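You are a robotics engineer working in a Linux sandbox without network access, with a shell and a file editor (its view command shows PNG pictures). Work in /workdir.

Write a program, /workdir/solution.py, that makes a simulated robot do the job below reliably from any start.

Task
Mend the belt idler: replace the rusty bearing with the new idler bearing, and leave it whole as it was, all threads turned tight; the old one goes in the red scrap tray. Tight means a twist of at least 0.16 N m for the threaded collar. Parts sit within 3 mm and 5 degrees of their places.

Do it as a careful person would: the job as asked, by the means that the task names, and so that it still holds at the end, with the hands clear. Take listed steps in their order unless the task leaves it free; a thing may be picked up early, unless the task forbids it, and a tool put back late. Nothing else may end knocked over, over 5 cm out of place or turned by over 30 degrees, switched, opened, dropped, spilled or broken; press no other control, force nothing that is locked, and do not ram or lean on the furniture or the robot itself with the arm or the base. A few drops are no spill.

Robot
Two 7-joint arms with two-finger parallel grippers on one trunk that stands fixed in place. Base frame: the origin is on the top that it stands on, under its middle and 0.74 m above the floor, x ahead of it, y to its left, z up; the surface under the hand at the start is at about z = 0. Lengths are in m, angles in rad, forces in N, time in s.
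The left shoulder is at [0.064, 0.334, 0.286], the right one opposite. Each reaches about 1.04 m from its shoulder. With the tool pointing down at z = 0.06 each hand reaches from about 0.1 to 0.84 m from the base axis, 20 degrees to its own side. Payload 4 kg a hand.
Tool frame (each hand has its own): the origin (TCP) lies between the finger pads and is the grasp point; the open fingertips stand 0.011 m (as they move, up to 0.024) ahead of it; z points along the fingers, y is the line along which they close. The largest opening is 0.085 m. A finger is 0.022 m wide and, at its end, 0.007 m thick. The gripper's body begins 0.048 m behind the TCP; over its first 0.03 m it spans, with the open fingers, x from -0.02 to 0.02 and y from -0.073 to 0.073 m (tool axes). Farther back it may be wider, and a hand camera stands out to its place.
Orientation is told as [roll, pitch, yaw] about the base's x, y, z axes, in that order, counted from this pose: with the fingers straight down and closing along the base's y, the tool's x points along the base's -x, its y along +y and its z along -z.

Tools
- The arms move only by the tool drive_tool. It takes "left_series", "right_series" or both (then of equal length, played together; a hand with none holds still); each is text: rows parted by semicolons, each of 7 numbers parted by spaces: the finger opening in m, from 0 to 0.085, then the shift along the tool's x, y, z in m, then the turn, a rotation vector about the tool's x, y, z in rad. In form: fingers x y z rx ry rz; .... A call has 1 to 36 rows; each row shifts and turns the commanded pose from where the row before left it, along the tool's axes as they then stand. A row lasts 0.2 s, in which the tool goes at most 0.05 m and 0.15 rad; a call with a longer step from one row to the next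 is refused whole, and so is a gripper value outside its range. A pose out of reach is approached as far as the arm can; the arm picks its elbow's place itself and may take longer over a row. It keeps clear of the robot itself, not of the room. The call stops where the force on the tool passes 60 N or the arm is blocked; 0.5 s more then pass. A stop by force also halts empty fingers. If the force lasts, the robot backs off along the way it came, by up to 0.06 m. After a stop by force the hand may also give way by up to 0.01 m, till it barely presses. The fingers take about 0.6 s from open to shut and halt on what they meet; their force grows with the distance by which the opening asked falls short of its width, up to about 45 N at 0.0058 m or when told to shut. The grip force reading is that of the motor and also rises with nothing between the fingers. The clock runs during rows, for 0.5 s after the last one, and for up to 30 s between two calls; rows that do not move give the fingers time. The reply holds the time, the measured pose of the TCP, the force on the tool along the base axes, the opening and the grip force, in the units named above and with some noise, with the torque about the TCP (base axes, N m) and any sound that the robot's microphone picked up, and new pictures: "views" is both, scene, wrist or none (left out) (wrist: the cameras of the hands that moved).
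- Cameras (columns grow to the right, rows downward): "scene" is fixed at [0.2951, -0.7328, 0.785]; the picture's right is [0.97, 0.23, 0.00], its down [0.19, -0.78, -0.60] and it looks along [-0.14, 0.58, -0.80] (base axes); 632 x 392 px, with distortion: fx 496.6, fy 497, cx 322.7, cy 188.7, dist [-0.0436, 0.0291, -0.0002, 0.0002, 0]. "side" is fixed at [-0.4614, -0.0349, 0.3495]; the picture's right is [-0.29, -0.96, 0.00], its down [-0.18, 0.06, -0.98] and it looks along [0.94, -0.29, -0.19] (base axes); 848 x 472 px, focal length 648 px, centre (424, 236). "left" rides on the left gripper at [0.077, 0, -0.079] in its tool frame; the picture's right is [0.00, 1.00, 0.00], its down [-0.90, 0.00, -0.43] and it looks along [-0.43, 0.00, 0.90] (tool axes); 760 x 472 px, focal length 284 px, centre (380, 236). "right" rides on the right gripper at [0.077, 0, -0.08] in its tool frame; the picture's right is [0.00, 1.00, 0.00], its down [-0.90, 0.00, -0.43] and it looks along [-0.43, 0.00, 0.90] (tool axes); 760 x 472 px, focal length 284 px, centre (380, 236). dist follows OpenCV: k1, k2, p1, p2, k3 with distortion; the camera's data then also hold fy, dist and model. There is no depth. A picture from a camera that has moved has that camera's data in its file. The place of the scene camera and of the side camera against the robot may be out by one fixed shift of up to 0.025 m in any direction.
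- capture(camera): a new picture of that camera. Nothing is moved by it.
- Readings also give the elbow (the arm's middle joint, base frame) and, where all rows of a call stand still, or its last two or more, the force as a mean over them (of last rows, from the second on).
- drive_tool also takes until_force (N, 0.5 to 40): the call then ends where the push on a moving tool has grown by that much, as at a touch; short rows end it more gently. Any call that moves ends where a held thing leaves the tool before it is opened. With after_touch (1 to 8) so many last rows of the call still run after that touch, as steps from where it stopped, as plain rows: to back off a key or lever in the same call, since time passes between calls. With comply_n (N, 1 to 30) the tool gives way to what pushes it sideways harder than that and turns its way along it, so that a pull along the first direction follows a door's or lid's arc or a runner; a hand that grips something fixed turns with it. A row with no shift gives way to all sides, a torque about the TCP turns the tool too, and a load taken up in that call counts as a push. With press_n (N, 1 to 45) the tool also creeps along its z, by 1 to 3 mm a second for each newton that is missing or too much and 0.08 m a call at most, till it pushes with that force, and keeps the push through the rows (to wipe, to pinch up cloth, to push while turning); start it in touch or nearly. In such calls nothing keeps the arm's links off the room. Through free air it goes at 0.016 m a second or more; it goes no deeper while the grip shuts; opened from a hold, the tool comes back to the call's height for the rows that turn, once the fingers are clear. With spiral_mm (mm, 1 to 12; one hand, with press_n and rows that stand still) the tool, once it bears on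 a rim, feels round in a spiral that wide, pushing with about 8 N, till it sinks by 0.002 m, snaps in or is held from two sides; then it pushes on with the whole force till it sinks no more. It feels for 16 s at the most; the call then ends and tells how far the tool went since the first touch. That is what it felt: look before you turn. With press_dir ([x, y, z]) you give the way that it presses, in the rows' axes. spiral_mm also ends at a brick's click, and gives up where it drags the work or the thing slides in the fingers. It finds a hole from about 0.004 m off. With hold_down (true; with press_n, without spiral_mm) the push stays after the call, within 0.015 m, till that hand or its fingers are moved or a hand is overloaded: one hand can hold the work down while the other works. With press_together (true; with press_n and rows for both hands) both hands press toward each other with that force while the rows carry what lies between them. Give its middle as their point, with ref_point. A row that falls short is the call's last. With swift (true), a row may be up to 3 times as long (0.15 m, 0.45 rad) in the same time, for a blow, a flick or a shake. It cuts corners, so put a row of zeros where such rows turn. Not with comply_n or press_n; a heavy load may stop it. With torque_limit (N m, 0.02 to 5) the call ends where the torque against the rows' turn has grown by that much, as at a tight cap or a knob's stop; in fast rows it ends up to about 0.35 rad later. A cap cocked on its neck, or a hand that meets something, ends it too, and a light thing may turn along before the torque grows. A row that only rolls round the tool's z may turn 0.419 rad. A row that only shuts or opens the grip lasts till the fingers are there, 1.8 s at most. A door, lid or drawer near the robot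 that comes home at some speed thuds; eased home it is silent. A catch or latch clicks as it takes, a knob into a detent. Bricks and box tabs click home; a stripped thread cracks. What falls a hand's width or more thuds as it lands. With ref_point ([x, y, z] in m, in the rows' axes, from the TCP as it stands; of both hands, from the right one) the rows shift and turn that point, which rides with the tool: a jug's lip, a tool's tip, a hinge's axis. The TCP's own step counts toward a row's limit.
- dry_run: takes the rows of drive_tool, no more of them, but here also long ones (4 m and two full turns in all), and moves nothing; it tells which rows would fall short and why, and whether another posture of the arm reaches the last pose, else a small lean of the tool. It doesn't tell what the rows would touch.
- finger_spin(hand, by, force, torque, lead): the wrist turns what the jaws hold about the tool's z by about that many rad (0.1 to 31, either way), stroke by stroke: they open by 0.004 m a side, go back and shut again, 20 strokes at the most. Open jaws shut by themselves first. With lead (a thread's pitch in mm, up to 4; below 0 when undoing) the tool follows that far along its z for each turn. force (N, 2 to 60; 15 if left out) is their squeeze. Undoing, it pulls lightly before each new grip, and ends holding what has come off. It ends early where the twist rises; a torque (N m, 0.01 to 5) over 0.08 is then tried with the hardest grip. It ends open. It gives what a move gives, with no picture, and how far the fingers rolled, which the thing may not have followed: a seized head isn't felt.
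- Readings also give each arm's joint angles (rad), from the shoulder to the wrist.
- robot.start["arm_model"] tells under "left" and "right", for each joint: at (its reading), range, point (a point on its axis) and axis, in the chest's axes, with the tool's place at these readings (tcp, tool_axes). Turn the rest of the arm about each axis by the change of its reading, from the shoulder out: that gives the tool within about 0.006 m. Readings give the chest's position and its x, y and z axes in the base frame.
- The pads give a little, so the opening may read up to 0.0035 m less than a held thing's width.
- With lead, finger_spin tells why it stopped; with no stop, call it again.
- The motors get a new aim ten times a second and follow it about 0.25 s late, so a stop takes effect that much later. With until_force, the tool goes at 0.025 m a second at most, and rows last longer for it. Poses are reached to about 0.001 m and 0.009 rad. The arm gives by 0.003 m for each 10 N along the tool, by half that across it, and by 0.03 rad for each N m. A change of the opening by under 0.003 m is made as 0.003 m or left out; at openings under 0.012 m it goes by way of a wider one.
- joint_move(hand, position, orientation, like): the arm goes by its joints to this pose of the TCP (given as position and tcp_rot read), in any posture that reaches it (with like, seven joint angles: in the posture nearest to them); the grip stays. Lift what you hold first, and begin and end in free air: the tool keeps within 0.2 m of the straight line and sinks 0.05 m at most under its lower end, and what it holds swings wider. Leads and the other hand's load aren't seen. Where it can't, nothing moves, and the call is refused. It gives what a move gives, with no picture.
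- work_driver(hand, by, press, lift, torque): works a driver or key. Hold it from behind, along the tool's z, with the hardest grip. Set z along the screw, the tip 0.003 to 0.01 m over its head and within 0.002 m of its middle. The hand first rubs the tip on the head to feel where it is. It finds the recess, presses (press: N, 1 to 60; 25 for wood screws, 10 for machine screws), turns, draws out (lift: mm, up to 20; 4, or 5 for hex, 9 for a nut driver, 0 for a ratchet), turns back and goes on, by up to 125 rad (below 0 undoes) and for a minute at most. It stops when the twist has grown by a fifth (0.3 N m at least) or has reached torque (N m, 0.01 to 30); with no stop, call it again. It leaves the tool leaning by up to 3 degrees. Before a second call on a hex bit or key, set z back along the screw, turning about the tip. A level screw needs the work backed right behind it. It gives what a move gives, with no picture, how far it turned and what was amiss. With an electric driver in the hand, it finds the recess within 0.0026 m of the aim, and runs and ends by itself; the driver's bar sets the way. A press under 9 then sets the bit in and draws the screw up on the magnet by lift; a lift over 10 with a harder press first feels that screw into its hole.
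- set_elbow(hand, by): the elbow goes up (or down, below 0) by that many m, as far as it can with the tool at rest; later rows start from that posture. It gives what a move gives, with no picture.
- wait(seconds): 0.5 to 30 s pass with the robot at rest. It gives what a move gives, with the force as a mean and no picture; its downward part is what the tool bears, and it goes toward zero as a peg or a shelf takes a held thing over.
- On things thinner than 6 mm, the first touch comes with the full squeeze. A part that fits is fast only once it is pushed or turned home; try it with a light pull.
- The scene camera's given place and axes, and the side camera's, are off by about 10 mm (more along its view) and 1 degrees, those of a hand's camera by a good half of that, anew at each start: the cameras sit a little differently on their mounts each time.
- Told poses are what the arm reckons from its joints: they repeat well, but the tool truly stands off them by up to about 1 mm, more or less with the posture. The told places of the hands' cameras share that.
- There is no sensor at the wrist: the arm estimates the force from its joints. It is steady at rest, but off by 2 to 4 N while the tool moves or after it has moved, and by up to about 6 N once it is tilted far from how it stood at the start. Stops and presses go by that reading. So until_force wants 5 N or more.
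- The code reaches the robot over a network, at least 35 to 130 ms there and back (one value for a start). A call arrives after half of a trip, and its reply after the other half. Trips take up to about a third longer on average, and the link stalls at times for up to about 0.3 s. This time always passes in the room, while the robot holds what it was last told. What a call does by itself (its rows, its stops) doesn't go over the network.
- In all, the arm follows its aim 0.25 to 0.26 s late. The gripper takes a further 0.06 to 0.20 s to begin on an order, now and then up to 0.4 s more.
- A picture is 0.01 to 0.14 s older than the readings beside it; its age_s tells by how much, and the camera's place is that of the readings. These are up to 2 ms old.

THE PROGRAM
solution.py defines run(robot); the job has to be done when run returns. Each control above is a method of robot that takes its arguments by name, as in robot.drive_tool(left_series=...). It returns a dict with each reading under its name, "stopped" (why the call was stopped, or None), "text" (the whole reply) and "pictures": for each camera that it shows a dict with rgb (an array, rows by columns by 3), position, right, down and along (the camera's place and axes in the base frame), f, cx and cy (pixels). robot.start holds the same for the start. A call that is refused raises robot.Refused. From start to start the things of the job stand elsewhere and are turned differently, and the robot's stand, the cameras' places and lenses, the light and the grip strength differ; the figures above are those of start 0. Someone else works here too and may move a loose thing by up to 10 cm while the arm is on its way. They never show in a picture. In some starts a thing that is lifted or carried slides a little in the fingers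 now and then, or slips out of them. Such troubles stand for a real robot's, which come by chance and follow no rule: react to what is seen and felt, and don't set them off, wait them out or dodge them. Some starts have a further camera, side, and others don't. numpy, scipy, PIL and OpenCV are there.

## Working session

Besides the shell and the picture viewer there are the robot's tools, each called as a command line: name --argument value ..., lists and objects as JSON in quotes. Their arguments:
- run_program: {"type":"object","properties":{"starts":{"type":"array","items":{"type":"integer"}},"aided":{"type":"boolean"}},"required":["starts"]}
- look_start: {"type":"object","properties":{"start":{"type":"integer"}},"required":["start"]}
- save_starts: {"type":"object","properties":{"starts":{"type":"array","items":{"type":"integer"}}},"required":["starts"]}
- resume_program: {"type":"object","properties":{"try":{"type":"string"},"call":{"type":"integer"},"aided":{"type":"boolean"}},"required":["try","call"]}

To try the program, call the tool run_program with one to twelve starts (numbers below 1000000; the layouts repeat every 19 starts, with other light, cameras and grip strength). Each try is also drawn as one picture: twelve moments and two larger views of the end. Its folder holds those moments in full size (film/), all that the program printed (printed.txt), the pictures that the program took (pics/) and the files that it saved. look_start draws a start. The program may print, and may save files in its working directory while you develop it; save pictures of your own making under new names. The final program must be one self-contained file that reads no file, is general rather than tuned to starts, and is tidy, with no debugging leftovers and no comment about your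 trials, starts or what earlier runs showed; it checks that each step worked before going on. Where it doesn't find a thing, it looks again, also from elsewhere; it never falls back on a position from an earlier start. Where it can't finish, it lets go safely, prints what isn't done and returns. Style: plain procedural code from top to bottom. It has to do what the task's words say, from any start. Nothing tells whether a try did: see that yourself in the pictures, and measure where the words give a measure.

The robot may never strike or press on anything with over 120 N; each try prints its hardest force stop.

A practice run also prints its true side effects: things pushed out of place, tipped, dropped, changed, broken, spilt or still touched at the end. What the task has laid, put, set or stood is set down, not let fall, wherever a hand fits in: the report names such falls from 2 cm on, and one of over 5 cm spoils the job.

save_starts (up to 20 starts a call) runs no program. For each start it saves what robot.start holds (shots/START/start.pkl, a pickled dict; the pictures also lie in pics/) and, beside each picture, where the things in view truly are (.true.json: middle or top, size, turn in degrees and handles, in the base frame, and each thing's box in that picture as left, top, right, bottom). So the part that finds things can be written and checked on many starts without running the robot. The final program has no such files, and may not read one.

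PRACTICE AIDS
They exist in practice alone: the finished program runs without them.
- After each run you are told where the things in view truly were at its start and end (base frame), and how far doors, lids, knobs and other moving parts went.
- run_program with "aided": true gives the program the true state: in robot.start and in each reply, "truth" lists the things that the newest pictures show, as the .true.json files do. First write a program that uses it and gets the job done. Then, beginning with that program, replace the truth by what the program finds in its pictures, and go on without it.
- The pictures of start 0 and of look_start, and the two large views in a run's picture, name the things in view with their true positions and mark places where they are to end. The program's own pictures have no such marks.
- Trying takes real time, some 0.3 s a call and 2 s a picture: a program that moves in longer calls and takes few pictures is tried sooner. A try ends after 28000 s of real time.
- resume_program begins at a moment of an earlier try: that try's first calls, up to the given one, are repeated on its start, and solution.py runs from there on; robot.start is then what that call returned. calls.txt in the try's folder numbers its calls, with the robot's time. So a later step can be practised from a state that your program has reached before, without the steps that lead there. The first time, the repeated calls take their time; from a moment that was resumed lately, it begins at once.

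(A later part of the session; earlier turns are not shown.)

```bash
cd /workdir; wc -l src/*.py; cat src/a_head.py src/b_vision.py
```

```text
   64 src/a_head.py
  328 src/b_vision.py
  193 src/c_motion.py
  317 src/d_find.py
  216 src/e_shaft.py
 1118 total
"""Mend the belt idler: strip the shaft, scrap the rusty bearing, and build it up with the new one.

A pose is [x, y, z, yaw, lean] of the TCP; lean tips the tool about the line on which the fingers close.
"""
from collections import deque, namedtuple
from itertools import product
from types import SimpleNamespace

import cv2
import numpy as np
from scipy import ndimage, optimize
from scipy.spatial.transform import Rotation

# seat: height of the underside on the shaft. face: inner and outer radius of the coloured ring that is searched
# for, and its height. edges: outlines as (radius, lower z, upper z, side on which the channel is higher).
Thing = namedtuple('Thing', 'name radius height seat colour face channel edges')
SEAL = ((0.0145, 0.016, 0.016, 1), (0.0100, 0.016, 0.016, -1))
CAP = Thing('grease cap', 0.0085, 0.015, 0.103, 'red', (0, 0.0085, 0.007), (1, -1, 0), ((0.0085, 0, 0.0138, 1),))
COLLAR = Thing('threaded collar', 0.015, 0.014, 0.088, 'black', (0, 0.015, 0.007), (0, -1, 0), ((0.015, 0, 0.014, 1),))
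UPPER = Thing('upper bearing', 0.0175, 0.016, 0.072, 'blue', (0.0105, 0.014, 0.016), (-1, 0, 1), SEAL)
PULLEY = Thing('pulley', 0.029, 0.032, 0.048, 'grey', (0.020, 0.029, 0.032), (1, -1, 0), ((0.029, 0, 0.032, 1),))
SPACER = Thing('spacer', 0.0105, 0.016, 0.056, 'gold', (0.0075, 0.0105, 0.016), (1, 0, 0),
               ((0.0105, 0.016, 0.016, 1), (0.0075, 0.016, 0.016, -1)))
RUSTY = Thing('rusty bearing', 0.0175, 0.016, 0.040, 'brown', (0, 0.0175, 0.008), (1, -1, 0), ((0.0175, 0, 0.016, 1),))
NEW = UPPER._replace(name='new bearing', seat=0.040)
TRAY = Thing('scrap tray', 0.050, 0.028, None, 'red', (0, 0.050, 0.022), None, ())
STACK = (CAP, COLLAR, PULLEY, SPACER, RUSTY)       # from the top; the upper bearing comes off with the pulley
# Parts that have a right way up, as cylinders: (radius, lower z, upper z).
ONE_WAY = {CAP: ((0.0085, 0, 0.015),), COLLAR: ((0.010, 0, 0.004), (0.015, 0.004, 0.014)),
           PULLEY: ((0.028, 0, 0.032), (0.0175, 0.032, 0.040))}
TRAY_EXTRA = 0.015      # its half length less its half width
TRAY_FLOOR = 0.004
SHAFT = ((0.021, 0.037), (0.0072, 0.087), (0.0045, 0.112))      # radius and top of its steps

SIDE = {'left': 1, 'right': -1}
SHOULDER = {hand: np.array([0.064, 0.334 * side, 0.286]) for hand, side in SIDE.items()}
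UP = np.array([0, 0, 1])
DOWN = np.diag([-1.0, 1.0, -1.0])
TIP = 0.0245            # fingertips ahead of the TCP
GRIP = 0.0262           # TCP above the underside of a gripped part
HOVER = 0.040           # from the last look to the grip
CARRY = 0.155           # TCP height at which a held part clears the shaft
LEAD = 0.0015           # of the collar's thread
STROKE = 3.2
TIGHT = 0.16
LEANS = (0.0, 0.2, -0.2, 0.35, -0.35, 0.5)
TIPPING = 1.0           # lean with which a part is set down so that it falls onto its next face
FALLEN = 0.014          # height at which fallen parts are looked for
TRIES = 6

CELL = 0.004
GRID = np.stack(np.meshgrid(np.arange(-0.3, 0.76, CELL), np.arange(-0.8, 0.8, CELL), indexing='ij'), -1)
LEVELS = np.array([0.004, 0.012, 0.02, 0.03, 0.04, 0.05, 0.07, 0.09, 0.12, 0.15, 0.18, 0.21, 0.24, 0.27])
TALL = 0.28             # height assumed for unseen room on the bench
WALL = 1.0              # and beyond the ground that has been seen
MARGINS = (0.004, 0.008, 0.016, 0.028)

job = SimpleNamespace()


class Stuck(Exception):
    """The job cannot go on."""


# ---------------------------------------------------------------- pictures

def make_view(camera, picture):
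    """A picture with its camera's data and its colour classes."""
    rgb = cv2.GaussianBlur(picture['rgb'].astype(np.float32), (0, 0), 0.7)
    r, g, b = rgb.transpose(2, 0, 1)
    warm, cool, light = (r - g) / (r + g + 8), (b - g) / (b + g + 8), rgb.max(2)
    green = (warm < -0.15) & (cool < 0.04) & (cool > -0.25)
    bench_light = np.median(light[green]) if green.any() else 80
    dark = light < 0.5 * bench_light
    black = dark & (abs(warm) < 0.15)
    colours = {'green': green, 'dark': dark, 'black': black, 'red': warm > 0.36,
               'floor': (warm > 0.08) & (warm < 0.36) & (cool > -0.07),
               'brown': (warm > 0.08) & (warm < 0.38) & (cool < -0.06),
               'gold': (warm > -0.02) & (warm < 0.2) & (cool < -0.14),
               'blue': (cool > 0.08) & (b > 1.25 * r),
               'grey': (abs(warm) < 0.1) & (abs(cool) < 0.1) & ~black}
    return SimpleNamespace(camera=camera, rgb=rgb, colours=colours, lens=picture,
                           place=np.array(picture['position']),
                           frame=np.array([picture['right'], picture['down'], picture['along']]).T)


def mounted(view, mount=None):
    """The camera's place and axes, corrected by the shift and turn found for its mount."""
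    mount = job.mount.get(view.camera, np.zeros(6)) if mount is None else mount
    return view.place + view.frame @ mount[:3], view.frame @ Rotation.from_rotvec(mount[3:]).as_matrix()


def project(view, points, mount=None):
    """Column, row and depth of points given in the base frame."""
    place, frame = mounted(view, mount)
    local = (points - place) @ frame
    depth = np.maximum(local[..., 2], 1e-3)
    x, y = local[..., 0] / depth, local[..., 1] / depth
    k1, k2 = view.lens.get('dist', (0, 0))[:2]
    rr = np.minimum(x * x + y * y, 3)
    scale = 1 + k1 * rr + k2 * rr * rr
    lens = view.lens
    return lens['cx'] + lens['f'] * x * scale, lens['cy'] + lens.get('fy', lens['f']) * y * scale, depth


def sample(view, image, points):
    """The image's values at points in the base frame; 0 outside the picture."""
    u, v, _ = project(view, points)
    return ndimage.map_coordinates(image.astype(np.float32), [v - 0.5, u - 0.5], order=1)


def at_height(xy, z):
    return np.concatenate([xy, np.broadcast_to(z, np.shape(xy)[:-1])[..., None]], -1)


def spread(offsets, turn=None):
    """Distance from a thing's middle, measured so that its outline lies at its radius."""
    if turn is None:
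        return np.linalg.norm(offsets, axis=-1)
    along, across = offsets @ [np.cos(turn), np.sin(turn)], offsets @ [-np.sin(turn), np.cos(turn)]
    return np.maximum(abs(along) - TRAY_EXTRA, abs(across))


def in_tray(xy):
    at = job.at.get(TRAY)
    return at is not None and spread(xy - at[:2], at[2]) < TRAY.radius


def square(half, step):
    ticks = np.arange(-round(half / step), round(half / step) + 1) * step
    return np.stack(np.meshgrid(ticks, ticks, indexing='ij'), -1)


def blobs(view, thing, centre, span, base=0.0):
    """Places near centre where the thing's colour has its shape: [(score, xy, turn, bench around it)]."""
    inner, outer, rise = thing.face
    step = 0.003 if thing is TRAY else max(0.001, span / 300)
    plane = square(span + outer + 0.02, step) + centre
    points = at_height(plane, base + rise)
    own, green = (sample(view, view.colours[c], points) for c in (thing.colour, 'green'))
    ground = green + (thing is not TRAY) * in_tray(plane)
    stencil = square(outer + 0.035, step)

    def mean(image, where):
        return cv2.filter2D(image, -1, where.astype(np.float32) / where.sum(), borderType=cv2.BORDER_CONSTANT)

    turns = np.arange(0, np.pi, np.pi / 18) if thing is TRAY else [None]
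    scores = []
    for turn in turns:
        r = spread(stencil, turn)
        rim = (r > outer + 0.002) & (r < outer + 0.009)
        scores.append(mean(own - green, (r >= inner) & (r <= outer)) - mean(own, rim))
    score, best = np.max(scores, 0), np.argmax(scores, 0)
    peak = (score == ndimage.maximum_filter(score, int(2 * outer / step))) & (score > 0.3)
    found = []
    for cell in sorted(zip(*np.nonzero(peak & (spread(plane - centre) <= span))), key=lambda c: -score[c])[:8]:
        turn = turns[best[cell]]
        r = spread(plane - plane[cell], turn) - thing.radius
        found.append((score[cell], plane[cell], turn, ground[(r > 0.004) & (r < 0.016)].mean()))
    return found


def fit_edges(view, thing, xy, base=0.0):
    """Fit the thing's outlines to the picture: its middle, and the share of the outlines that is seen."""
    channel = view.rgb @ np.float32(thing.channel)
    eye = mounted(view)[0]
    pixel = np.linalg.norm(eye - [*xy, base]) / view.lens['f']
    angle = np.linspace(0, 2 * np.pi, 48, endpoint=False)
    normal = np.tile(np.stack([np.cos(angle), np.sin(angle)], 1), (len(thing.edges), 1))
    radius, low, high, side = np.repeat(thing.edges, len(angle), 0).T
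    design = np.column_stack([normal, side])
    for reach in (0.004, 0.0025, 0.0015):
        out = np.linspace(-1, 1, 41) * max(reach, 2.5 * pixel)
        z = base + np.where(normal @ (eye[:2] - xy) > radius, low, high)
        points = at_height(xy + normal[:, None] * (radius[:, None] + out)[..., None], z[:, None])
        slope = -side[:, None] * ndimage.gaussian_filter1d(sample(view, channel, points),
                                                          0.6 * pixel / (out[1] - out[0]), order=1, mode='nearest')
        strength = slope.max(1) * pixel / (out[1] - out[0])
        crest = np.maximum(slope - 0.7 * slope.max(1, keepdims=True), 0) + 1e-9
        offset = crest @ out / crest.sum(1)
        clear = (strength > 2) & (strength > 0.25 * np.median(strength))
        if clear.sum() < 12:
            return xy, 0.0
        shift = optimize.least_squares(lambda s: np.append((design @ s - offset)[clear], s[2]), np.zeros(3),
                                       loss='cauchy', f_scale=0.5 * pixel).x
        xy = xy + shift[:2]
    on_line = abs(design @ shift - offset) < max(0.0006, 0.8 * pixel)
    return xy, np.mean(clear & on_line) * (abs(shift[2]) < max(0.0012, pixel))


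def locate(view, thing, centre, span, base=0.0):
    """Where the picture shows the thing standing at the height base, nearest to centre; else None."""
    found = []
    for score, xy, turn, bench in blobs(view, thing, centre, span, base):
        if thing is TRAY:
            if score > 0.6 and bench > 0.25:
                found.append(np.append(xy, turn))
        elif thing is RUSTY and in_tray(xy):
            if score > 0.5:
                found.append((xy, score))
        elif base > 0 or bench > 0.4:
            xy, share = fit_edges(view, thing, xy, base)
            twin = {NEW: UPPER, UPPER: NEW}.get(thing)
            if share > 0.68 and not (twin in job.at and spread(xy - job.at[twin]) < 0.025):
                found.append((xy, share))
    if thing is TRAY:
        return found[0] if found else None
    return min(found, key=lambda f: spread(f[0] - centre) - 0.2 * f[1])[0] if found else None


def is_bare(view, thing, at):
    """Whether the picture shows the bench where the thing should be."""
    points = at_height(at[:2] + square(0.7 * thing.radius, thing.radius / 6), 0.7 * thing.height)
    return sample(view, view.colours['green'], points).mean() > (0.15 if thing is TRAY else 0.5)


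def find_cap(views):
    """The place of the idler's cap on which most pictures agree."""
    seen = []
    for view in views:
        for score, xy, _, _ in blobs(view, CAP, np.array([0.25, 0.0]), 0.55, CAP.seat):
            around = square(0.08, 0.01)
            bench = sample(view, view.colours['green'], at_height(xy + around, CAP.seat)).mean()
            if score > 0.55 and bench > 0.2 and fit_edges(view, CAP, xy, CAP.seat)[1] > 0.88:
                seen.append((xy, bench * (1.0 if view.camera in SIDE else 0.5)))
    votes = [weight + sum(w for other, w in seen if spread(other - xy) < 0.05) for xy, weight in seen]
    return seen[int(np.argmax(votes))][0] if seen else None


def solve_mount(sightings, xy, z):
    """The error of a camera's mount and the place of a mark, from the mark's pixel in several views."""
    def misses(x):
        pixels = [project(view, np.append(x[6:], z), x[:6])[:2] for view, _ in sightings]
        return (np.array(pixels) - [pixel for _, pixel in sightings]).ravel()

    doubt = np.array([0.007] * 3 + [0.009] * 3)
    x = optimize.least_squares(lambda x: np.append(misses(x) / 0.4, x[:6] / doubt), np.append(np.zeros(6), xy),
                               x_scale=0.01).x
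    return x[:6], x[6:], abs(misses(x)).max()


# ---------------------------------------------------------------- the map of the bench

def carve(view):
    """Whatever lies in front of bare bench or floor in a picture is free room."""
    slack = 0.002 if view.camera in job.mount else 0.02 if view.camera in SIDE else 0.05
    floor = cv2.morphologyEx(view.colours['floor'].astype(np.uint8), cv2.MORPH_OPEN, np.ones((25, 25))) > 0
    for mask, unknown, target in ((view.colours['green'] | floor, ~job.free, job.free),
                                  (view.colours['green'], ~job.bench, job.bench)):
        room = cv2.distanceTransform(cv2.medianBlur(mask.astype(np.uint8), 3), cv2.DIST_L2, 3)
        unknown[:, [0, -1]] = unknown[:, :, [0, -1]] = False
        level, i, j = np.nonzero(unknown)
        points = at_height(GRID[i, j], LEVELS[level])
        depth = project(view, points)[2]
        target[level, i, j] = sample(view, room - 1, points) * depth / view.lens['f'] > slack


def within(seen):
    """How far each cell lies within the outline of these cells."""
    outline = cv2.convexHull(cv2.findNonZero(seen.astype(np.uint8)))
    inside = cv2.fillConvexPoly(np.zeros(seen.shape, np.uint8), outline, 1)
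    return cv2.distanceTransform(inside, cv2.DIST_L2, 3) * CELL


def heights(without=None):
    """Height of what stands on each cell of the bench; unseen room counts as taken."""
    solid = ~job.free
    first_high = np.searchsorted(LEVELS, 0.05)
    solid[first_high:] = np.logical_and.accumulate(solid[first_high:])
    top = (solid * np.append(LEVELS[1:], TALL)[:, None, None]).max(0)

    def level(where, height):
        top[where] = np.minimum(top[where], height)

    def build(where, height):
        top[where] = np.maximum(top[where], height)

    if job.mount:
        build((top == TALL) & (within(job.free[0]) == 0), WALL)
    from_axis, from_mast = spread(GRID - job.axis), spread(GRID)
    from_arms = np.minimum(*(spread(GRID - shoulder[:2]) for shoulder in SHOULDER.values()))
    level((from_axis < 0.08) | (from_mast < 0.13) | (from_arms < 0.11), 0.037)
    for thing, at in job.at.items():
        outside = spread(GRID - at[:2], *at[2:]) - thing.radius
        level(outside < 0.025, thing.height)
        level(outside < 0.008, 0)
    for thing in {*STACK, NEW, *job.at} - {without}:
        height = thing.height + UPPER.height / 2 * (thing is PULLEY)
        if thing in job.at:
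            outside = spread(GRID - job.at[thing][:2], *job.at[thing][2:]) - thing.radius
            build(abs(outside + 0.002) < 0.003 if thing is TRAY else outside < 0.001, height)
        elif without is not SHAFT:
            build(from_axis < thing.radius + 0.001, thing.seat + height)
    for radius, height in SHAFT if without is not SHAFT else ():
        build(from_axis < radius + 0.001, height)
    build((from_mast < 0.05) | ((abs(GRID[..., 0] + 0.02) < 0.095) & (abs(GRID[..., 1]) < 0.03)), 0.105)
    build(from_arms < 0.048, TALL)
    return top


def widened(top, margin):
    n = 2 * round(margin / CELL) + 1
    return cv2.dilate(np.where(top > 0, top, -1).astype(np.float32), cv2.getStructuringElement(cv2.MORPH_ELLIPSE, (n, n)))


def lookup(chart, xy):
    cell = np.clip(np.round((xy - GRID[0, 0]) / CELL).astype(int), 0, np.array(chart.shape) - 1)
    return chart[cell[..., 0], cell[..., 1]]


def hand_points(opening, load=None):
    """Points on the lower faces of the gripper and its load, in the tool frame."""
    jaw = opening / 2
    boxes = [(-0.011, 0.011, jaw, jaw + 0.007, TIP), (-0.011, 0.011, jaw, jaw + 0.012, 0.010),
             (-0.011, 0.011, jaw, jaw + 0.021, -0.005), (-0.019, 0.019, jaw, jaw + 0.031, -0.017),
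             (-0.02, 0.02, 0, 0.073, -0.047), (-0.055, 0.10, 0, 0.022, -0.068), (-0.038, 0.038, 0, 0.04, -0.082),
             (-0.045, 0.09, 0, 0.045, -0.115), *((-0.045, 0.045, 0, 0.045, z) for z in (-0.17, -0.23, -0.29, -0.35))]
    if load:
        boxes.append((-load.radius, load.radius, 0, 0.7 * load.radius, GRIP))
    points = [(x, side * y, z) for x0, x1, y0, y1, z in boxes for side in (1, -1)
              for x in np.linspace(x0, x1, int((x1 - x0) / 0.008) + 2)
              for y in np.linspace(y0, y1, int((y1 - y0) / 0.008) + 2)]
    return np.array(points)


def lift_needed(chart, points, pose):
    """How far the hand must rise from this pose to clear the chart's heights."""
    placed = pose[:3] + points @ axes(*pose[3:]).T
    return np.max(lookup(chart, placed[:, :2]) - placed[:, 2])


# ---------------------------------------------------------------- parts that have fallen

def evidence(view, part, xy):
    """Up to 1 where the part may show at these places, -1 where the bench does, 0 behind known things."""
    colours, points = view.colours, at_height(xy, FALLEN)
    own = colours[{'blue': 'grey', 'black': 'dark'}.get(part.colour, part.colour)]
    ground = (colours['green'] | colours['red']) & ~colours['dark']
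    seen = sample(view, np.select([own, ground], [1, -1], 0.3), points)
    chart = widened(np.maximum(heights(part), TRAY.height * in_tray(GRID) * (part is CAP)), MARGINS[0])
    for share in np.linspace(0, 1, 40) ** 2:
        ray = points + share * (mounted(view)[0] - points)
        seen[(lookup(chart, ray[..., :2]) > ray[..., 2]) & (seen > 0)] = 0
    return seen


def stray(part, views, around):
    """A place nearby where the part's colours have turned up on what was bare; else None."""
    plane = square(0.16, 0.002) + around
    score = cv2.GaussianBlur(sum(evidence(view, part, plane) for view in views), (0, 0), part.radius / 0.005)
    score *= lookup(job.bench[0] & (within(job.bench[0]) > 0.025), plane) | in_tray(plane)
    return plane.reshape(-1, 2)[np.argmax(score)] if score.max() > 1.1 else None


def rim(up):
    """Unit vectors all round an axis that is upright or level."""
    across = np.cross(up, [0, 1, 0] if up[2] else UP)
    angle = np.linspace(0, 2 * np.pi, 32, endpoint=False)
    return np.outer(np.cos(angle), across) + np.outer(np.sin(angle), np.cross(up, across))


def is_hollow(views, xy):
    """Whether the standing cap has its dark opening on top."""
    points = [*xy, CAP.height] + np.multiply.outer([0.001, 0.006], rim(UP))
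    inner, outer = np.median([sample(view, view.rgb[..., 0], points) for view in views], 2).T
    return np.any(inner < 0.5 * outer)


def pose_of(part, views, xy):
    """Match the part's shape to its silhouettes: its middle, the direction of its top, and how well it fits."""
    body = ONE_WAY.get(part, ((part.radius, 0, part.height),))
    step, half, floor = 0.0005, body[-1][2] / 2, TRAY_FLOOR * in_tray(xy)
    plane = square(2 * part.radius + 0.04, step) + xy
    images = [evidence(view, part, plane) for view in views]
    rated = []
    for up in (UP, -UP, *rim(UP)):
        middle, score, area = np.array([0, 0, floor + (half if up[2] else part.radius)]), 0, 0
        for view, image in zip(views, images):
            eye, shadow = mounted(view)[0] - [*xy, 0], np.zeros_like(image)
            for radius, *ends in body:
                rays = np.concatenate([middle + radius * rim(up) + (end - half) * up for end in ends]) - eye
                cells = (eye + rays * (FALLEN - eye[2]) / rays[:, 2:])[:, 1::-1] / step + len(plane) // 2
                cv2.fillConvexPoly(shadow, cv2.convexHull(np.int32(16 * cells)), 1, shift=4)
            score += cv2.filter2D(image, -1, shadow, borderType=cv2.BORDER_CONSTANT)
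            area += shadow.sum()
        score[spread(plane - xy) > part.radius + 0.01] = -np.inf
        rated.append((score.max(), area, middle + [*plane.reshape(-1, 2)[np.argmax(score)], 0], up))
    score, area, middle, up = max(rated, key=lambda entry: entry[0])
    if up[2] and part not in (COLLAR, PULLEY):
        up = -UP if part is CAP and is_hollow(views, middle[:2]) else UP
    return middle[:2], up, score / area
```

```bash
cd /workdir; cat src/c_motion.py; cat dev/mk.sh
```

```text
# ---------------------------------------------------------------- moving

def wrap(angle):
    return (angle + np.pi) % (2 * np.pi) - np.pi


def axes(yaw, lean, roll=0.0):
    return Rotation.from_euler('xyz', [roll, lean, yaw]).as_matrix() @ DOWN


def reading(hand, name):
    return np.array(job.reply[f'{hand}_{name}'], float)


def here(hand):
    _, lean, yaw = reading(hand, 'tcp_rot')
    return np.array([*reading(hand, 'position'), yaw, lean])


def other(hand):
    return 'left' if hand == 'right' else 'right'


def polar(hand, point):
    x, y = point[:2] - SHOULDER[hand][:2]
    return np.hypot(x, y), np.arctan2(y, x)


def cartesian(hand, radius, azimuth):
    return SHOULDER[hand][:2] + radius * np.array([np.cos(azimuth), np.sin(azimuth)])


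def wrist_turn(hand):
    """The tool's yaw against the forearm; the last joint lets it lie between 0 and 2 pi."""
    return np.pi - SIDE[hand] * reading(hand, 'joint angles')[6]


def facing(hand, xy, z, turn=np.pi, lean=0.0):
    """The pose at this place with about that turn of the wrist."""
    return np.array([*xy, z, polar(hand, xy)[1] + turn, lean])


def backed(pose, distance):
    return pose - np.append(axes(*pose[3:])[:, 2] * distance, [0, 0])


def raised(pose, distance):
    return pose + [0, 0, distance, 0, 0]


def in_reach(hand, pose):
    return 0.255 < np.linalg.norm(backed(pose, 0.31)[:3] - SHOULDER[hand]) < 0.71


def rows_along(hand, path, step=0.04, turn=0.14):
    """Rows that lead from the measured pose through the poses of the path."""
    last = np.append(here(hand), reading(hand, 'tcp_rot')[0])
    frame, rows = axes(*last[3:]), []
    for pose in path:
        change = np.append(pose, 0) - last
        change[3] = wrap(change[3])
        count = int(max(np.linalg.norm(change[:3]) / step, np.linalg.norm(change[3:]) / turn)) + 1
        for k in range(1, count + 1):
            ahead = axes(*(last + change * k / count)[3:])
            rows.append([*(frame.T @ change[:3] / count), *Rotation.from_matrix(frame.T @ ahead).as_rotvec()])
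            frame = ahead
        last = last + change
    return rows


def series(hand, rows):
    return {f'{hand}_series': '; '.join(' '.join(f'{v:.6f}' for v in (job.jaws[hand], *row)) for row in rows)}


def drive(hand, rows, **options):
    """Play the rows; returns why they were stopped, or None."""
    for first in range(0, len(rows), 36):
        job.reply = job.robot.drive_tool(**series(hand, rows[first:first + 36]), **options)
        if job.reply['stopped']:
            break
    return job.reply['stopped']


def push(distance, step=0.002):
    """Rows that shift along the fingers."""
    count = int(abs(distance) / step - 1e-6) + 1
    return [[0, 0, distance / count, 0, 0, 0]] * count


def roll(angle, step=0.35, lead=0.0):
    """Rows that turn about the fingers, clockwise from above, and follow a thread of that lead."""
    count = int(abs(angle) / step) + 1
    return [[0, 0, lead * angle / count / (2 * np.pi), 0, 0, angle / count]] * count


def set_jaws(hand, opening):
    job.jaws[hand] = opening
    drive(hand, push(0))


def holds(hand, part):
    return job.jaws[hand] == 0 and abs(reading(hand, 'opening') - 2 * part.radius + 0.0005) < 0.003


def can_follow(hand, path):
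    rows = rows_along(hand, path[:-3:max(2, len(path) // 12)] + path[-3:], 1.0, 1.0)
    return 'fall short' not in job.robot.dry_run(**series(hand, rows))['text']


def route(hand, goal, chart, points, bulge):
    """A path that swings about the shoulder to the goal and stays over the chart's heights."""
    start = here(hand)
    (r0, a0), (r1, a1) = polar(hand, start), polar(hand, goal)
    forearm = start[3] - wrist_turn(hand)
    yaw = forearm + wrap(a1 - forearm) + (goal[3] - a1) % (2 * np.pi)
    length = spread(goal[:2] - start[:2]) + 2 * abs(bulge)
    count = int(max(length / 0.035, np.hypot(yaw - start[3], goal[4] - start[4]) / 0.135)) + 1
    fine = np.array([[*cartesian(hand, r0 + (r1 - r0) * t + bulge * np.sin(np.pi * t), a0 + (a1 - a0) * t),
                      *(start[2:] + t * (np.array([goal[2], yaw, goal[4]]) - start[2:]))]
                     for t in np.linspace(0, 1, 3 * count + 1)])
    low = np.array([pose[2] + lift_needed(chart, points, pose) + 0.005 for pose in fine])
    if low[0] > WALL / 2:
        low = np.minimum(low, TALL + TIP + 0.005)
    z = np.maximum(fine[:, 2], ndimage.maximum_filter1d(low, 5))
    fine[:, 2] = np.minimum(np.maximum.accumulate(z), np.maximum.accumulate(z[::-1])[::-1])
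    return [*fine[::3], goal]


def travel(hand, goals, then=0.0, load=None, opening=None):
    """Go to the first of the poses from which the tool can also go on by `then`; returns it, or None."""
    if opening is not None:
        job.jaws[hand] = opening
    chart = widened(heights(), 0.012)
    points = hand_points(max(reading(hand, 'opening'), job.jaws[hand]), load)
    for attempt, bulge in enumerate((0.0, 0.0, -0.1, 0.1, -0.2)):
        if attempt == 1 and goals:
            job.reply = job.robot.set_elbow(hand=hand, by=0.2)
        for goal in goals[:None if attempt else 3]:
            path = route(hand, goal, chart, points, bulge)
            if max(pose[2] for pose in path) > WALL / 2 or not can_follow(hand, path + [raised(goal, -then)]):
                continue
            stopped = drive(hand, rows_along(hand, path)) or ''
            if load and not holds(hand, load):
                return None
            if 'force' in stopped or 'blocked' in stopped:
                reached = np.argmin([np.linalg.norm(pose[:3] - here(hand)[:3]) for pose in path])
                drive(hand, rows_along(hand, path[:max(reached, 1)][::-1]))
                return None
            if abs(wrap(here(hand)[3] - wrist_turn(hand) - polar(hand, goal)[1])) > 0.4:
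                job.reply = job.robot.set_elbow(hand=hand, by=0.2)
            if np.linalg.norm(here(hand)[:3] - goal[:3]) < 0.01:
                drive(hand, rows_along(hand, [goal]))
                return None if load and not holds(hand, load) else goal
    return None


def feel(hand, goal):
    """Move straight to the goal or until the tool touches something; a stop that gives way is passed."""
    for _ in range(TRIES):
        before = here(hand)
        if not drive(hand, rows_along(hand, [goal], 0.004), until_force=8) or here(hand)[2] > before[2] - 0.001:
            return


def rise_to(hand, z, step=0.02):
    """Go straight up, also under load."""
    pose = here(hand)
    drive(hand, rows_along(hand, [raised(pose, max(z - pose[2], 0))], step))


def make_way(hand):
    """Swing this arm outward over open ground until it is clear of the other one's work."""
    work = [job.axis, *(at[:2] for at in job.at.values() if polar(other(hand), at)[0] < 0.8)]
    swept = np.concatenate([np.linspace(SHOULDER[other(hand)][:2], xy, 20) for xy in work])
    ground, places = within(job.free[0]), []
    for azimuth in SIDE[hand] * np.arange(-0.75, 1.8, 0.3):
        xy = cartesian(hand, 0.26, azimuth)
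        if places and (spread(swept - places[0]).min() > 0.3 or lookup(ground, xy) < 0.12):
            break
        places.insert(0, xy)
    goals = [facing(hand, xy, 0.36) for xy in places]
    for _ in range(3):
        if travel(hand, goals, opening=0.085) is goals[0]:
            break
        job.reply = job.robot.set_elbow(hand=hand, by=0.2)


def use(hand):
    if job.active != hand:
        make_way(other(hand))
        job.active = hand


#!/bin/bash
# mk.sh [final]
cd /workdir
cat src/a_head.py src/b_vision.py src/c_motion.py src/d_find.py src/e_shaft.py > solution.py
[ "$1" = final ] || cat dev/wrap.py >> solution.py
python3 -m py_compile solution.py && (python3 -m pyflakes solution.py 2>/dev/null; wc -l solution.py)
```

```bash
cd /workdir; cat src/d_find.py
```

```text
# ---------------------------------------------------------------- finding things

def look(camera):
    """Take a picture, add it to the map and follow the things that have been moved."""
    view = make_view(camera, job.robot.capture(camera=camera)['pictures'][camera])
    job.views.append(view)
    carve(view)
    for thing, at in job.at.items():
        if camera in job.mount and is_bare(view, thing, at):
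            seen = locate(view, thing, at[:2], 0.15)
            job.at[thing] = at if seen is None else seen
    return view


def look_down(hand, xy, z, turn):
    """A picture from above this place, or as near to it as the arm and the room allow; else None."""
    radius, azimuth = polar(hand, xy)
    pose = facing(hand, cartesian(hand, np.clip(radius, 0.27, min(0.65, 0.76 - 0.45 * z)), azimuth), z, turn)
    pose = raised(pose, max(0, lift_needed(widened(heights(), 0.012), hand_points(0.085), pose) + 0.005))
    return None if travel(hand, [pose], opening=0.085) is None else look(hand)


def survey():
    """Look over the bench with both hands until the idler is found."""
    hands = sorted(SIDE, key=lambda hand: SIDE[hand] * here(hand)[1])
    for attempt, turn in enumerate((None, np.pi, 1.2, 5.0)):
        for hand in hands:
            look_down(hand, np.array([0.25, 0.16 * SIDE[hand]]), 0.36, turn or np.clip(wrist_turn(hand), 1.2, 5.0))
        cap = find_cap(job.views) if attempt else None
        if cap is not None:
            return cap
    raise Stuck('the idler is not to be found')


def calibrate(hand, thing, xy, base):
    """Look at a round thing from all sides to learn how the hand's camera sits; returns its place, or None."""
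    top = base + thing.height
    for _ in range(2):
        sightings = []
        for rise, turn in ((0.18, np.pi), (0.12, 4.7), (0.047, 5.5), (0.047, 3.93), (0.047, 2.36), (0.047, 0.79),
                           (0.12, 1.57)):
            view = look_down(hand, xy, top + rise, turn)
            seen = None if view is None else locate(view, thing, xy, 0.05 if sightings else 0.12, base)
            if seen is not None:
                sightings.append((view, project(view, np.append(seen, top))[:2]))
                job.mount[hand], xy, miss = solve_mount(sightings, xy, top)
        if len(sightings) >= 4 and miss < 2:
            for view in job.views:
                if view.camera == hand:
                    carve(view)
            return xy
        job.mount.pop(hand, None)
    return None


def hunt(thing, around):
    """Look over the bench from place after place; yields where the thing may be, and whether it seems to stand."""
    tall = heights() > 0.15
    places = around + square(0.8, 0.2).reshape(-1, 2)
    hidden = lookup(tall, np.linspace(job.axis, places, 40)).any(0)
    places = [around, *places[(lookup(within(job.bench[0]), places) > 0.03) & ~hidden & (spread(places - around) > 0)]]
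    near_tall = widened(tall, 0.11) > 0
    first = job.main if polar(job.main, around)[0] < 0.72 else other(job.main)
    for hand in (first, other(first)):
        use(hand)
        for xy in sorted(places, key=lambda xy: spread(xy - around)):
            if polar(hand, xy)[0] > 0.8:
                continue
            views, z = [], 0.31 if lookup(near_tall, xy) else 0.2
            for view in filter(None, (look_down(hand, xy, z, turn) for turn in (np.pi, 5.2, 1.1))):
                views.append(view)
                yield locate(view, thing, around, 0.45), True
            if views and thing is not TRAY:
                yield stray(thing, views, xy), False


def find(thing, around):
    """Where a thing is and where its top points; doubtful sightings are checked from all sides."""
    rejected = []
    for seen, standing in hunt(thing, around):
        if seen is None or any(spread(seen - xy) < 0.02 for xy in rejected):
            continue
        if (standing and thing not in ONE_WAY) or (thing is RUSTY and in_tray(seen)):
            return seen, UP
        z = 0.055 + 2 * thing.radius + max(abs(polar(job.active, seen)[0] - 0.46) - 0.19, 0)
        views = list(filter(None, (look_down(job.active, seen, z, turn) for turn in (0.79, 2.36, 3.93, 5.5))))
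        if len(views) > 1:
            xy, up, fit = pose_of(thing, views, seen)
            plain = up[2] and sum(locate(view, thing, xy, 0.01) is not None for view in views) > 1
            if plain or fit > 0.25:
                return xy, up
        rejected.append(seen)
    raise Stuck(f'the {thing.name} is not to be found')


def search(thing, around):
    """Note where a thing is; a part that has fallen over is stood the right way up first."""
    expected = np.zeros(3)
    for _ in range(2 * TRIES):
        job.at.pop(thing, None)
        xy, up = find(thing, around)
        if up[2] > 0:
            job.at[thing] = xy
            return
        if thing is CAP and not up[2] and up @ expected < 0:
            up = -up
        expected = shift_out(thing, xy, up)
        around = here(job.active)[:2]
    raise Stuck(f'the {thing.name} cannot be stood up')


# ---------------------------------------------------------------- parts on the bench

def wide(part):
    return 2 * part.radius + 0.016


def stances(hand, part, xy, base, lean, without):
    """Poses that grip the part at this place, the roomiest first."""
    top = heights(without)
    charts = [widened(top, margin) for margin in MARGINS]
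    points = hand_points(wide(part))
    rated = []
    for turn in np.pi + np.arange(-12, 13) * 0.225:
        pose = backed(facing(hand, xy, base + 0.01 * (1 + abs(lean)), turn, lean), GRIP - 0.01)
        room = sum(lift_needed(chart, points, pose) <= 0 for chart in charts)
        if room and in_reach(hand, pose) and in_reach(hand, raised(pose, HOVER)):
            rated.append((room - 0.6 * abs(turn - np.pi), pose))
    return [pose for _, pose in sorted(rated, key=lambda entry: -entry[0])]


def bench_stances(hand, part, xy, lean):
    return stances(hand, part, xy, TRAY_FLOOR * in_tray(xy), lean, part)


def ways(part, places):
    """The hands and leans with which the part can be gripped at all these places, the plainest first."""
    return [(hand, lean) for hand in (job.main, other(job.main)) for lean in LEANS
            if all(bench_stances(hand, part, xy, lean) for xy in places)]


def hover(hand, part, xy, lean, load=None):
    """Go above the place; returns the pose for the grip, or None."""
    goals = [raised(pose, HOVER) for pose in bench_stances(hand, part, xy, lean)[:12]]
    pose = travel(hand, goals, HOVER, load, None if load else wide(part))
    return None if pose is None else raised(pose, -HOVER)


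def pick(hand, part, pose):
    """From above the pose, go down, grip the part and lift it; False if it is not held then."""
    drive(hand, rows_along(hand, [raised(pose, HOVER / 2)]))
    feel(hand, pose)
    if here(hand)[2] < pose[2] + 0.003:
        set_jaws(hand, 0)
        if not holds(hand, part):
            set_jaws(hand, wide(part))
    rise_to(hand, pose[2] + HOVER)
    return holds(hand, part)


def take(part, destinations=()):
    """Pick up a loose part in a way that also serves these places; returns the hand and its lean, or None."""
    barred, confirmed, aim = set(), False, job.at[part]
    for _ in range(4 * TRIES):
        if spread(job.at[part] - aim) > 0.003:
            barred, confirmed = set(), False
        aim = job.at[part]
        open_ways = [way for way in ways(part, [aim, *destinations]) if way not in barred]
        if not open_ways:
            break
        hand, lean = open_ways[0]
        use(hand)
        if hand not in job.mount and calibrate(hand, part, aim, 0.0) is None:
            barred.update((hand, lean) for lean in LEANS)
            continue
        pose = hover(hand, part, aim, lean)
        if pose is None:
            barred.add((hand, lean))
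            continue
        view = look(hand)
        seen = locate(view, part, job.at[part], 0.03)
        if seen is None and confirmed and not is_bare(view, part, aim):
            seen = aim
        if seen is not None:
            job.at[part] = seen
            if spread(seen - aim) > 0.003:
                continue
            if pick(hand, part, pose + [*(seen - aim), 0, 0, 0]):
                del job.at[part]
                return hand, lean
            barred.add((hand, lean))
        search(part, aim)
        confirmed = True
    return None


def put(hand, part, xy, lean):
    """Set the held part down at this place; False if it is still held, or was lost on the way."""
    floor = in_tray(xy)
    pose = hover(hand, part, xy, lean, part)
    if pose is None:
        return False
    look(hand)
    if in_tray(xy) != floor or lift_needed(widened(heights(), MARGINS[0]), hand_points(wide(part), part), pose) > 0:
        return False
    feel(hand, raised(pose, -0.008))
    down = holds(hand, part) and here(hand)[2] < pose[2] + 0.012
    if down:
        set_jaws(hand, wide(part))
        job.at[part] = xy
    rise_to(hand, pose[2] + HOVER)
    return down


def free_places(part, shared):
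    """Clear places on the bench near the idler, the handiest first; shared ones lie in reach of both hands."""
    top = heights()
    away = spread(GRID - job.axis)
    room = ndimage.distance_transform_edt(job.bench[0] & (top == 0)) * CELL
    elbow_room = ndimage.distance_transform_edt((top < 0.1) | (away < 0.035)) * CELL
    chart = (away + 20 * np.maximum(0.14 - GRID[..., 0], 0) ** 2
             + 4 * np.maximum(0.07 - room, 0) + 2 * np.maximum(0.13 - elbow_room, 0))
    places = GRID[room > part.radius + 0.02]
    passed = lookup(top * (away > 0.035), np.linspace(job.axis, places, 12))
    cost = lookup(chart, places) + 0.6 * np.mean(passed > 0, 0) + 2 * passed.max(0)
    for hand in SIDE:
        radius = spread(places - SHOULDER[hand][:2])
        cost += 0.3 * (radius < 0.21) + 0.5 * (abs(radius - 0.48) > 0.2) * (shared or hand == job.main)
    while len(places):
        best = places[np.argmin(cost)]
        yield best
        apart = spread(places - best) > 0.03
        places, cost = places[apart], cost[apart]


def park(hand, part, lean=0.0):
    """Set the held part down where it is wanted next; False if it was lost on the way."""
    if part is RUSTY and any(holds(hand, part) and put(hand, part, job.at[TRAY][:2], lean) for _ in range(2)):
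        return True
    for xy in free_places(part, part is RUSTY or hand != job.main):
        if not holds(hand, part):
            return False
        if (part is RUSTY or bench_stances(job.main, part, xy, 0.0)) and put(hand, part, xy, lean):
            return True
    raise Stuck(f'there is no room to set down the {part.name}')


def awkward_grips(hand, part, xy, up):
    """Grips for a fallen or cornered part as (pose, the part as the jaws meet it, whether to tip it), best first."""
    endwise = part._replace(radius=ONE_WAY.get(part, [[part.height]])[-1][-1] / 2)
    families = [(0, part), (np.pi, part), (np.pi / 2, endwise), (-np.pi / 2, endwise)]
    yaw = np.arctan2(-up[1], -up[0])
    base = TRAY_FLOOR * in_tray(xy) + (0 if up[2] else np.clip(part.radius - 0.01, 0, 0.008))
    chart = widened(heights(part), MARGINS[0])
    rated = []
    for turn, shape in [(turn, part) for turn in np.arange(0, 6.2, 0.3)] if up[2] else families:
        points = hand_points(wide(shape))
        for lean, shift in product(LEANS, (0, 0.004, -0.004, 0.008, -0.008)):
            middle = xy + shift * np.array([np.cos(yaw + turn), np.sin(yaw + turn)])
            pose = backed(np.array([*middle, base + 0.01 * (1 + abs(lean)), yaw + turn, lean]), GRIP - 0.01)
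            tip = hand == job.main and shape is part and up[2] <= 0 and lean <= 0.1 * up[2]
            helps = tip and bool(up[2] or turn == 0 or part not in ONE_WAY)
            blocked = max(lift_needed(chart, points, pose), 0)
            twist = abs(wrap(pose[3] - polar(hand, xy)[1] - np.pi))
            if blocked < 0.015 and twist < 2.7 and in_reach(hand, pose) and in_reach(hand, raised(pose, HOVER)):
                cost = 300 * blocked + 100 * abs(shift) + abs(lean + 0.35 * (up[2] < 0)) + 0.1 * twist - helps
                rated.append((cost, pose, shape, tip))
    return [entry[1:] for entry in sorted(rated, key=lambda entry: entry[0])[:15]]


def shift_out(part, xy, up):
    """Move an awkward part into the open, tipping a fallen one onto its next face; returns its top's direction."""
    above = HOVER + part.radius
    for hand in (job.main, other(job.main)):
        grips = deque(awkward_grips(hand, part, xy, up))
        grips.rotate(-4 * job.misses)
        for pose, shape, tip in grips:
            use(hand)
            if travel(hand, [raised(pose, above)], above, opening=wide(shape)) is None:
                continue
            job.misses = 0 if pick(hand, shape, pose) else job.misses + 1
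            if holds(hand, shape) and park(hand, shape, TIPPING if tip else pose[4]):
                del job.at[shape]
                return axes(*here(hand)[3:]) @ axes(*pose[3:]).T @ up
            return up
    raise Stuck(f'the {part.name} lies where it cannot be gripped')


def move_on(part, way):
    """Bring a part to a better place: it is held in this way, or, with no way, it stands in a corner."""
    if way is None:
        shift_out(part, job.at.pop(part), UP)
    elif park(way[0], part, way[1]) and part is not RUSTY:
        return
    search(part, here(job.active)[:2])


def fetch(part):
    """Take a loose part upright in the main hand; one that lies awkwardly is moved to a better place first."""
    for _ in range(TRIES):
        way = take(part)
        if way == (job.main, 0):
            return
        move_on(part, way)
    raise Stuck(f'the {part.name} is out of reach')


def scrap():
    """See that the rusty bearing is in the tray; it may have to go from hand to hand by way of the bench."""
    search(RUSTY, job.at[RUSTY])
    for _ in range(2 * TRIES):
        if in_tray(job.at[RUSTY]):
            return
        move_on(RUSTY, take(RUSTY, [job.at[TRAY][:2]]) or take(RUSTY))
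    raise Stuck('the rusty bearing cannot be brought to the tray')
```

```bash
cd /workdir; cat src/e_shaft.py
```

```text
# ---------------------------------------------------------------- parts on the shaft

def over_shaft(part, opening=None, load=None):
    """Bring the main hand above the shaft; False if its load was lost on the way."""
    use(job.main)
    goals = stances(job.main, part, job.axis, part.seat, 0.0, SHAFT)
    depth = CARRY - part.seat - GRIP
    job.stance = travel(job.main, [raised(pose, depth) for pose in goals], depth, load, opening)
    if job.stance is None and (load is None or holds(job.main, load)):
        raise Stuck('the shaft is out of reach')
    return job.stance is not None


def on_axis(z):
    return raised(job.stance, z - CARRY)


def probe(part):
    """Feel for the part on the shaft with the fingertips; returns the height of its underside, or None."""
    over_shaft(part, {CAP: 0.0, PULLEY: 0.042}.get(part, 0.018))
    feel(job.main, on_axis(part.seat + part.height + TIP - 0.008))
    base = here(job.main)[2] - TIP - part.height
    if base > part.seat - 0.005:
        return base
    rise_to(job.main, CARRY)
    return None


def grip(part, base):
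    """From the probing touch, go round the part and shut the fingers on it."""
    drive(job.main, push(-0.003))
    set_jaws(job.main, wide(part))
    feel(job.main, on_axis(base + GRIP))
    set_jaws(job.main, 0)


def release(part):
    set_jaws(job.main, wide(part))
    rise_to(job.main, CARRY)


def ease_to(part, base):
    """Shift the gripped part along the shaft while twisting it to and fro, which eases a tight fit."""
    hand = job.main
    for _ in range(8):
        left = np.clip(here(hand)[2] - GRIP - base, -0.01, 0.01)
        if abs(left) < 0.001 or not holds(hand, part):
            return
        if drive(hand, [[0, 0, left / 12, 0, 0, 0.4 * way] for way in [-1] * 3 + [1] * 6 + [-1] * 3]):
            return


def regrip_collar(z, turn):
    """Open, roll the wrist to that turn and grip the collar again."""
    hand = job.main
    set_jaws(hand, wide(COLLAR))
    job.stance = facing(hand, job.axis, CARRY, turn)
    drive(hand, roll((here(hand)[3] - job.stance[3] + turn) % (2 * np.pi) - turn, 0.4))
    drive(hand, rows_along(hand, [on_axis(z)]))
    set_jaws(hand, 0)


def unscrew():
    """Undo the gripped collar stroke by stroke until it follows a light pull."""
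    hand = job.main
    for _ in range(16):
        regrip_collar(here(hand)[2], np.pi - STROKE / 2)
        before = here(hand)[2]
        drive(hand, roll(-STROKE, 0.4, LEAD) + push(-0.006, 0.003))
        if here(hand)[2] > before + 0.0045:
            return
    raise Stuck('the collar does not come undone')


def screw_on(angle, step, **options):
    """Turn the collar down its thread by one stroke and let go; True if it bore the twist that is asked."""
    hand = job.main
    regrip_collar(max(here(hand)[2], job.seat[COLLAR] + GRIP + 0.001), np.pi + angle / 2)
    stopped = drive(hand, push(0.001) + roll(angle, step, LEAD), **options)
    borne = reading(hand, 'wrist_torque')[2]
    set_jaws(hand, wide(COLLAR))
    return bool(stopped) or borne - reading(hand, 'wrist_torque')[2] > TIGHT


def tighten():
    """Run the collar down until it stops, and prove it with a slow stroke on which the pads slip."""
    return any(screw_on(STROKE, 0.4, torque_limit=0.35) and screw_on(0.6, 0.04) for _ in range(14))


def remove(part):
    """Take the topmost part off the shaft and set it down."""
    hand, last_held = job.main, job.axis
    for _ in range(TRIES):
        base = probe(part)
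        if base is None and part not in job.seat:
            raise Stuck(f'the {part.name} is not on the shaft')
        if base is None:
            return search(part, last_held)
        job.seat.setdefault(part, base)
        grip(part, base)
        if part is COLLAR:
            unscrew()
        elif part is not CAP:
            ease_to(part, min(base + 0.015, 0.09) if part is PULLEY else 0.09)
        if holds(hand, part):
            rise_to(hand, CARRY, 0.004)
        if holds(hand, part) and here(hand)[2] > CARRY - 0.015 and park(hand, part):
            return
        last_held = here(hand)[:2]
        release(part)
    raise Stuck(f'the {part.name} does not come off')


def insert(part):
    """Lower the held part onto the shaft as far as it goes easily."""
    hand = job.main
    feel(hand, on_axis(part.seat + GRIP - 0.008))
    entered = {NEW: 0.086, UPPER: 0.086, COLLAR: 0.106, CAP: 0.109}.get(part, 0.07)
    if here(hand)[2] - GRIP > entered and holds(hand, part):
        drive(hand, push(0) * 3, press_n=12, spiral_mm=4)
        feel(hand, on_axis(part.seat + GRIP - 0.008))
    if part is NEW:
        ease_to(part, job.seat[part])


def mount(part):
    """Put a part on the shaft and make sure that it sits as low as it did before."""
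    hand, last_held = job.main, job.axis
    for _ in range(TRIES):
        if part in job.at:
            fetch(part)
            if over_shaft(part, load=part):
                insert(part)
            last_held = here(hand)[:2]
            release(part)
        base = probe(part)
        if base is None:
            search(part, last_held)
            continue
        tight = True
        if part is COLLAR:
            grip(part, base)
            tight = tighten()
            release(part)
            base = probe(part)
        elif part is CAP or base > job.seat[part] + 0.0007:
            drive(hand, push(0) * 12, press_n=42)
            drive(hand, push(-0.025, 0.005))
            base = probe(part)
        rise_to(hand, CARRY)
        if base is not None and abs(base - job.seat[part]) > 0.0012:
            remove(part)
            search(part, job.at[part])
        elif base is not None and tight:
            return
    raise Stuck(f'the {part.name} does not go home')


# ---------------------------------------------------------------- the job

def begin(robot):
    job.robot, job.reply = robot, robot.start
    job.jaws = {hand: min(float(reading(hand, 'opening')), 0.085) for hand in SIDE}
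    job.mount, job.at, job.seat = {}, {}, {}
    job.axis, job.active, job.misses = np.zeros(2), None, 0
    job.free = np.zeros((len(LEVELS), *GRID.shape[:2]), bool)
    job.bench = job.free[:1].copy()
    job.views = deque((make_view(camera, picture) for camera, picture in robot.start['pictures'].items()
                       if camera != 'side'), 16)
    for view in job.views:
        carve(view)


def find_work():
    """Find the idler's shaft, choose the hand that works on it, and find the tray and the new bearing."""
    job.axis = survey()
    job.main = min(SIDE, key=lambda hand: abs(polar(hand, job.axis)[0] - 0.47))
    use(job.main)
    axis = calibrate(job.main, CAP, job.axis, CAP.seat)
    if axis is None:
        raise Stuck('the idler cannot be seen well enough')
    job.axis = axis
    for thing in (TRAY, NEW):
        sightings = (locate(view, thing, job.axis, 0.45) for view in reversed(job.views))
        seen = next((at for at in sightings if at is not None), None)
        job.at[thing] = find(thing, job.axis)[0] if seen is None else seen
    make_way(other(job.active))


def let_go():
    """Set down whatever is held, open the fingers and lift the hands clear."""
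    for hand in SIDE:
        if job.jaws[hand] == 0 and reading(hand, 'opening') > 0.005:
            feel(hand, raised(here(hand), GRIP - 0.003 - here(hand)[2]))
            set_jaws(hand, min(reading(hand, 'opening') + 0.016, 0.085))
        rise_to(hand, 0.25)


def run(robot):
    begin(robot)
    undone = ['taking off the rusty bearing', 'building up the idler', 'scrapping the rusty bearing']
    try:
        find_work()
        for part in STACK:
            remove(part)
        undone.pop(0)

        job.seat[NEW], job.seat[UPPER] = job.seat[RUSTY], job.seat[COLLAR] - UPPER.height
        for part in (NEW, SPACER, PULLEY, UPPER, COLLAR, CAP):
            mount(part)
        undone.pop(0)

        scrap()
    except (Stuck, robot.Refused) as trouble:
        print(f'Stopped: {trouble}. Not done: {", ".join(undone)}.')
    let_go()
```

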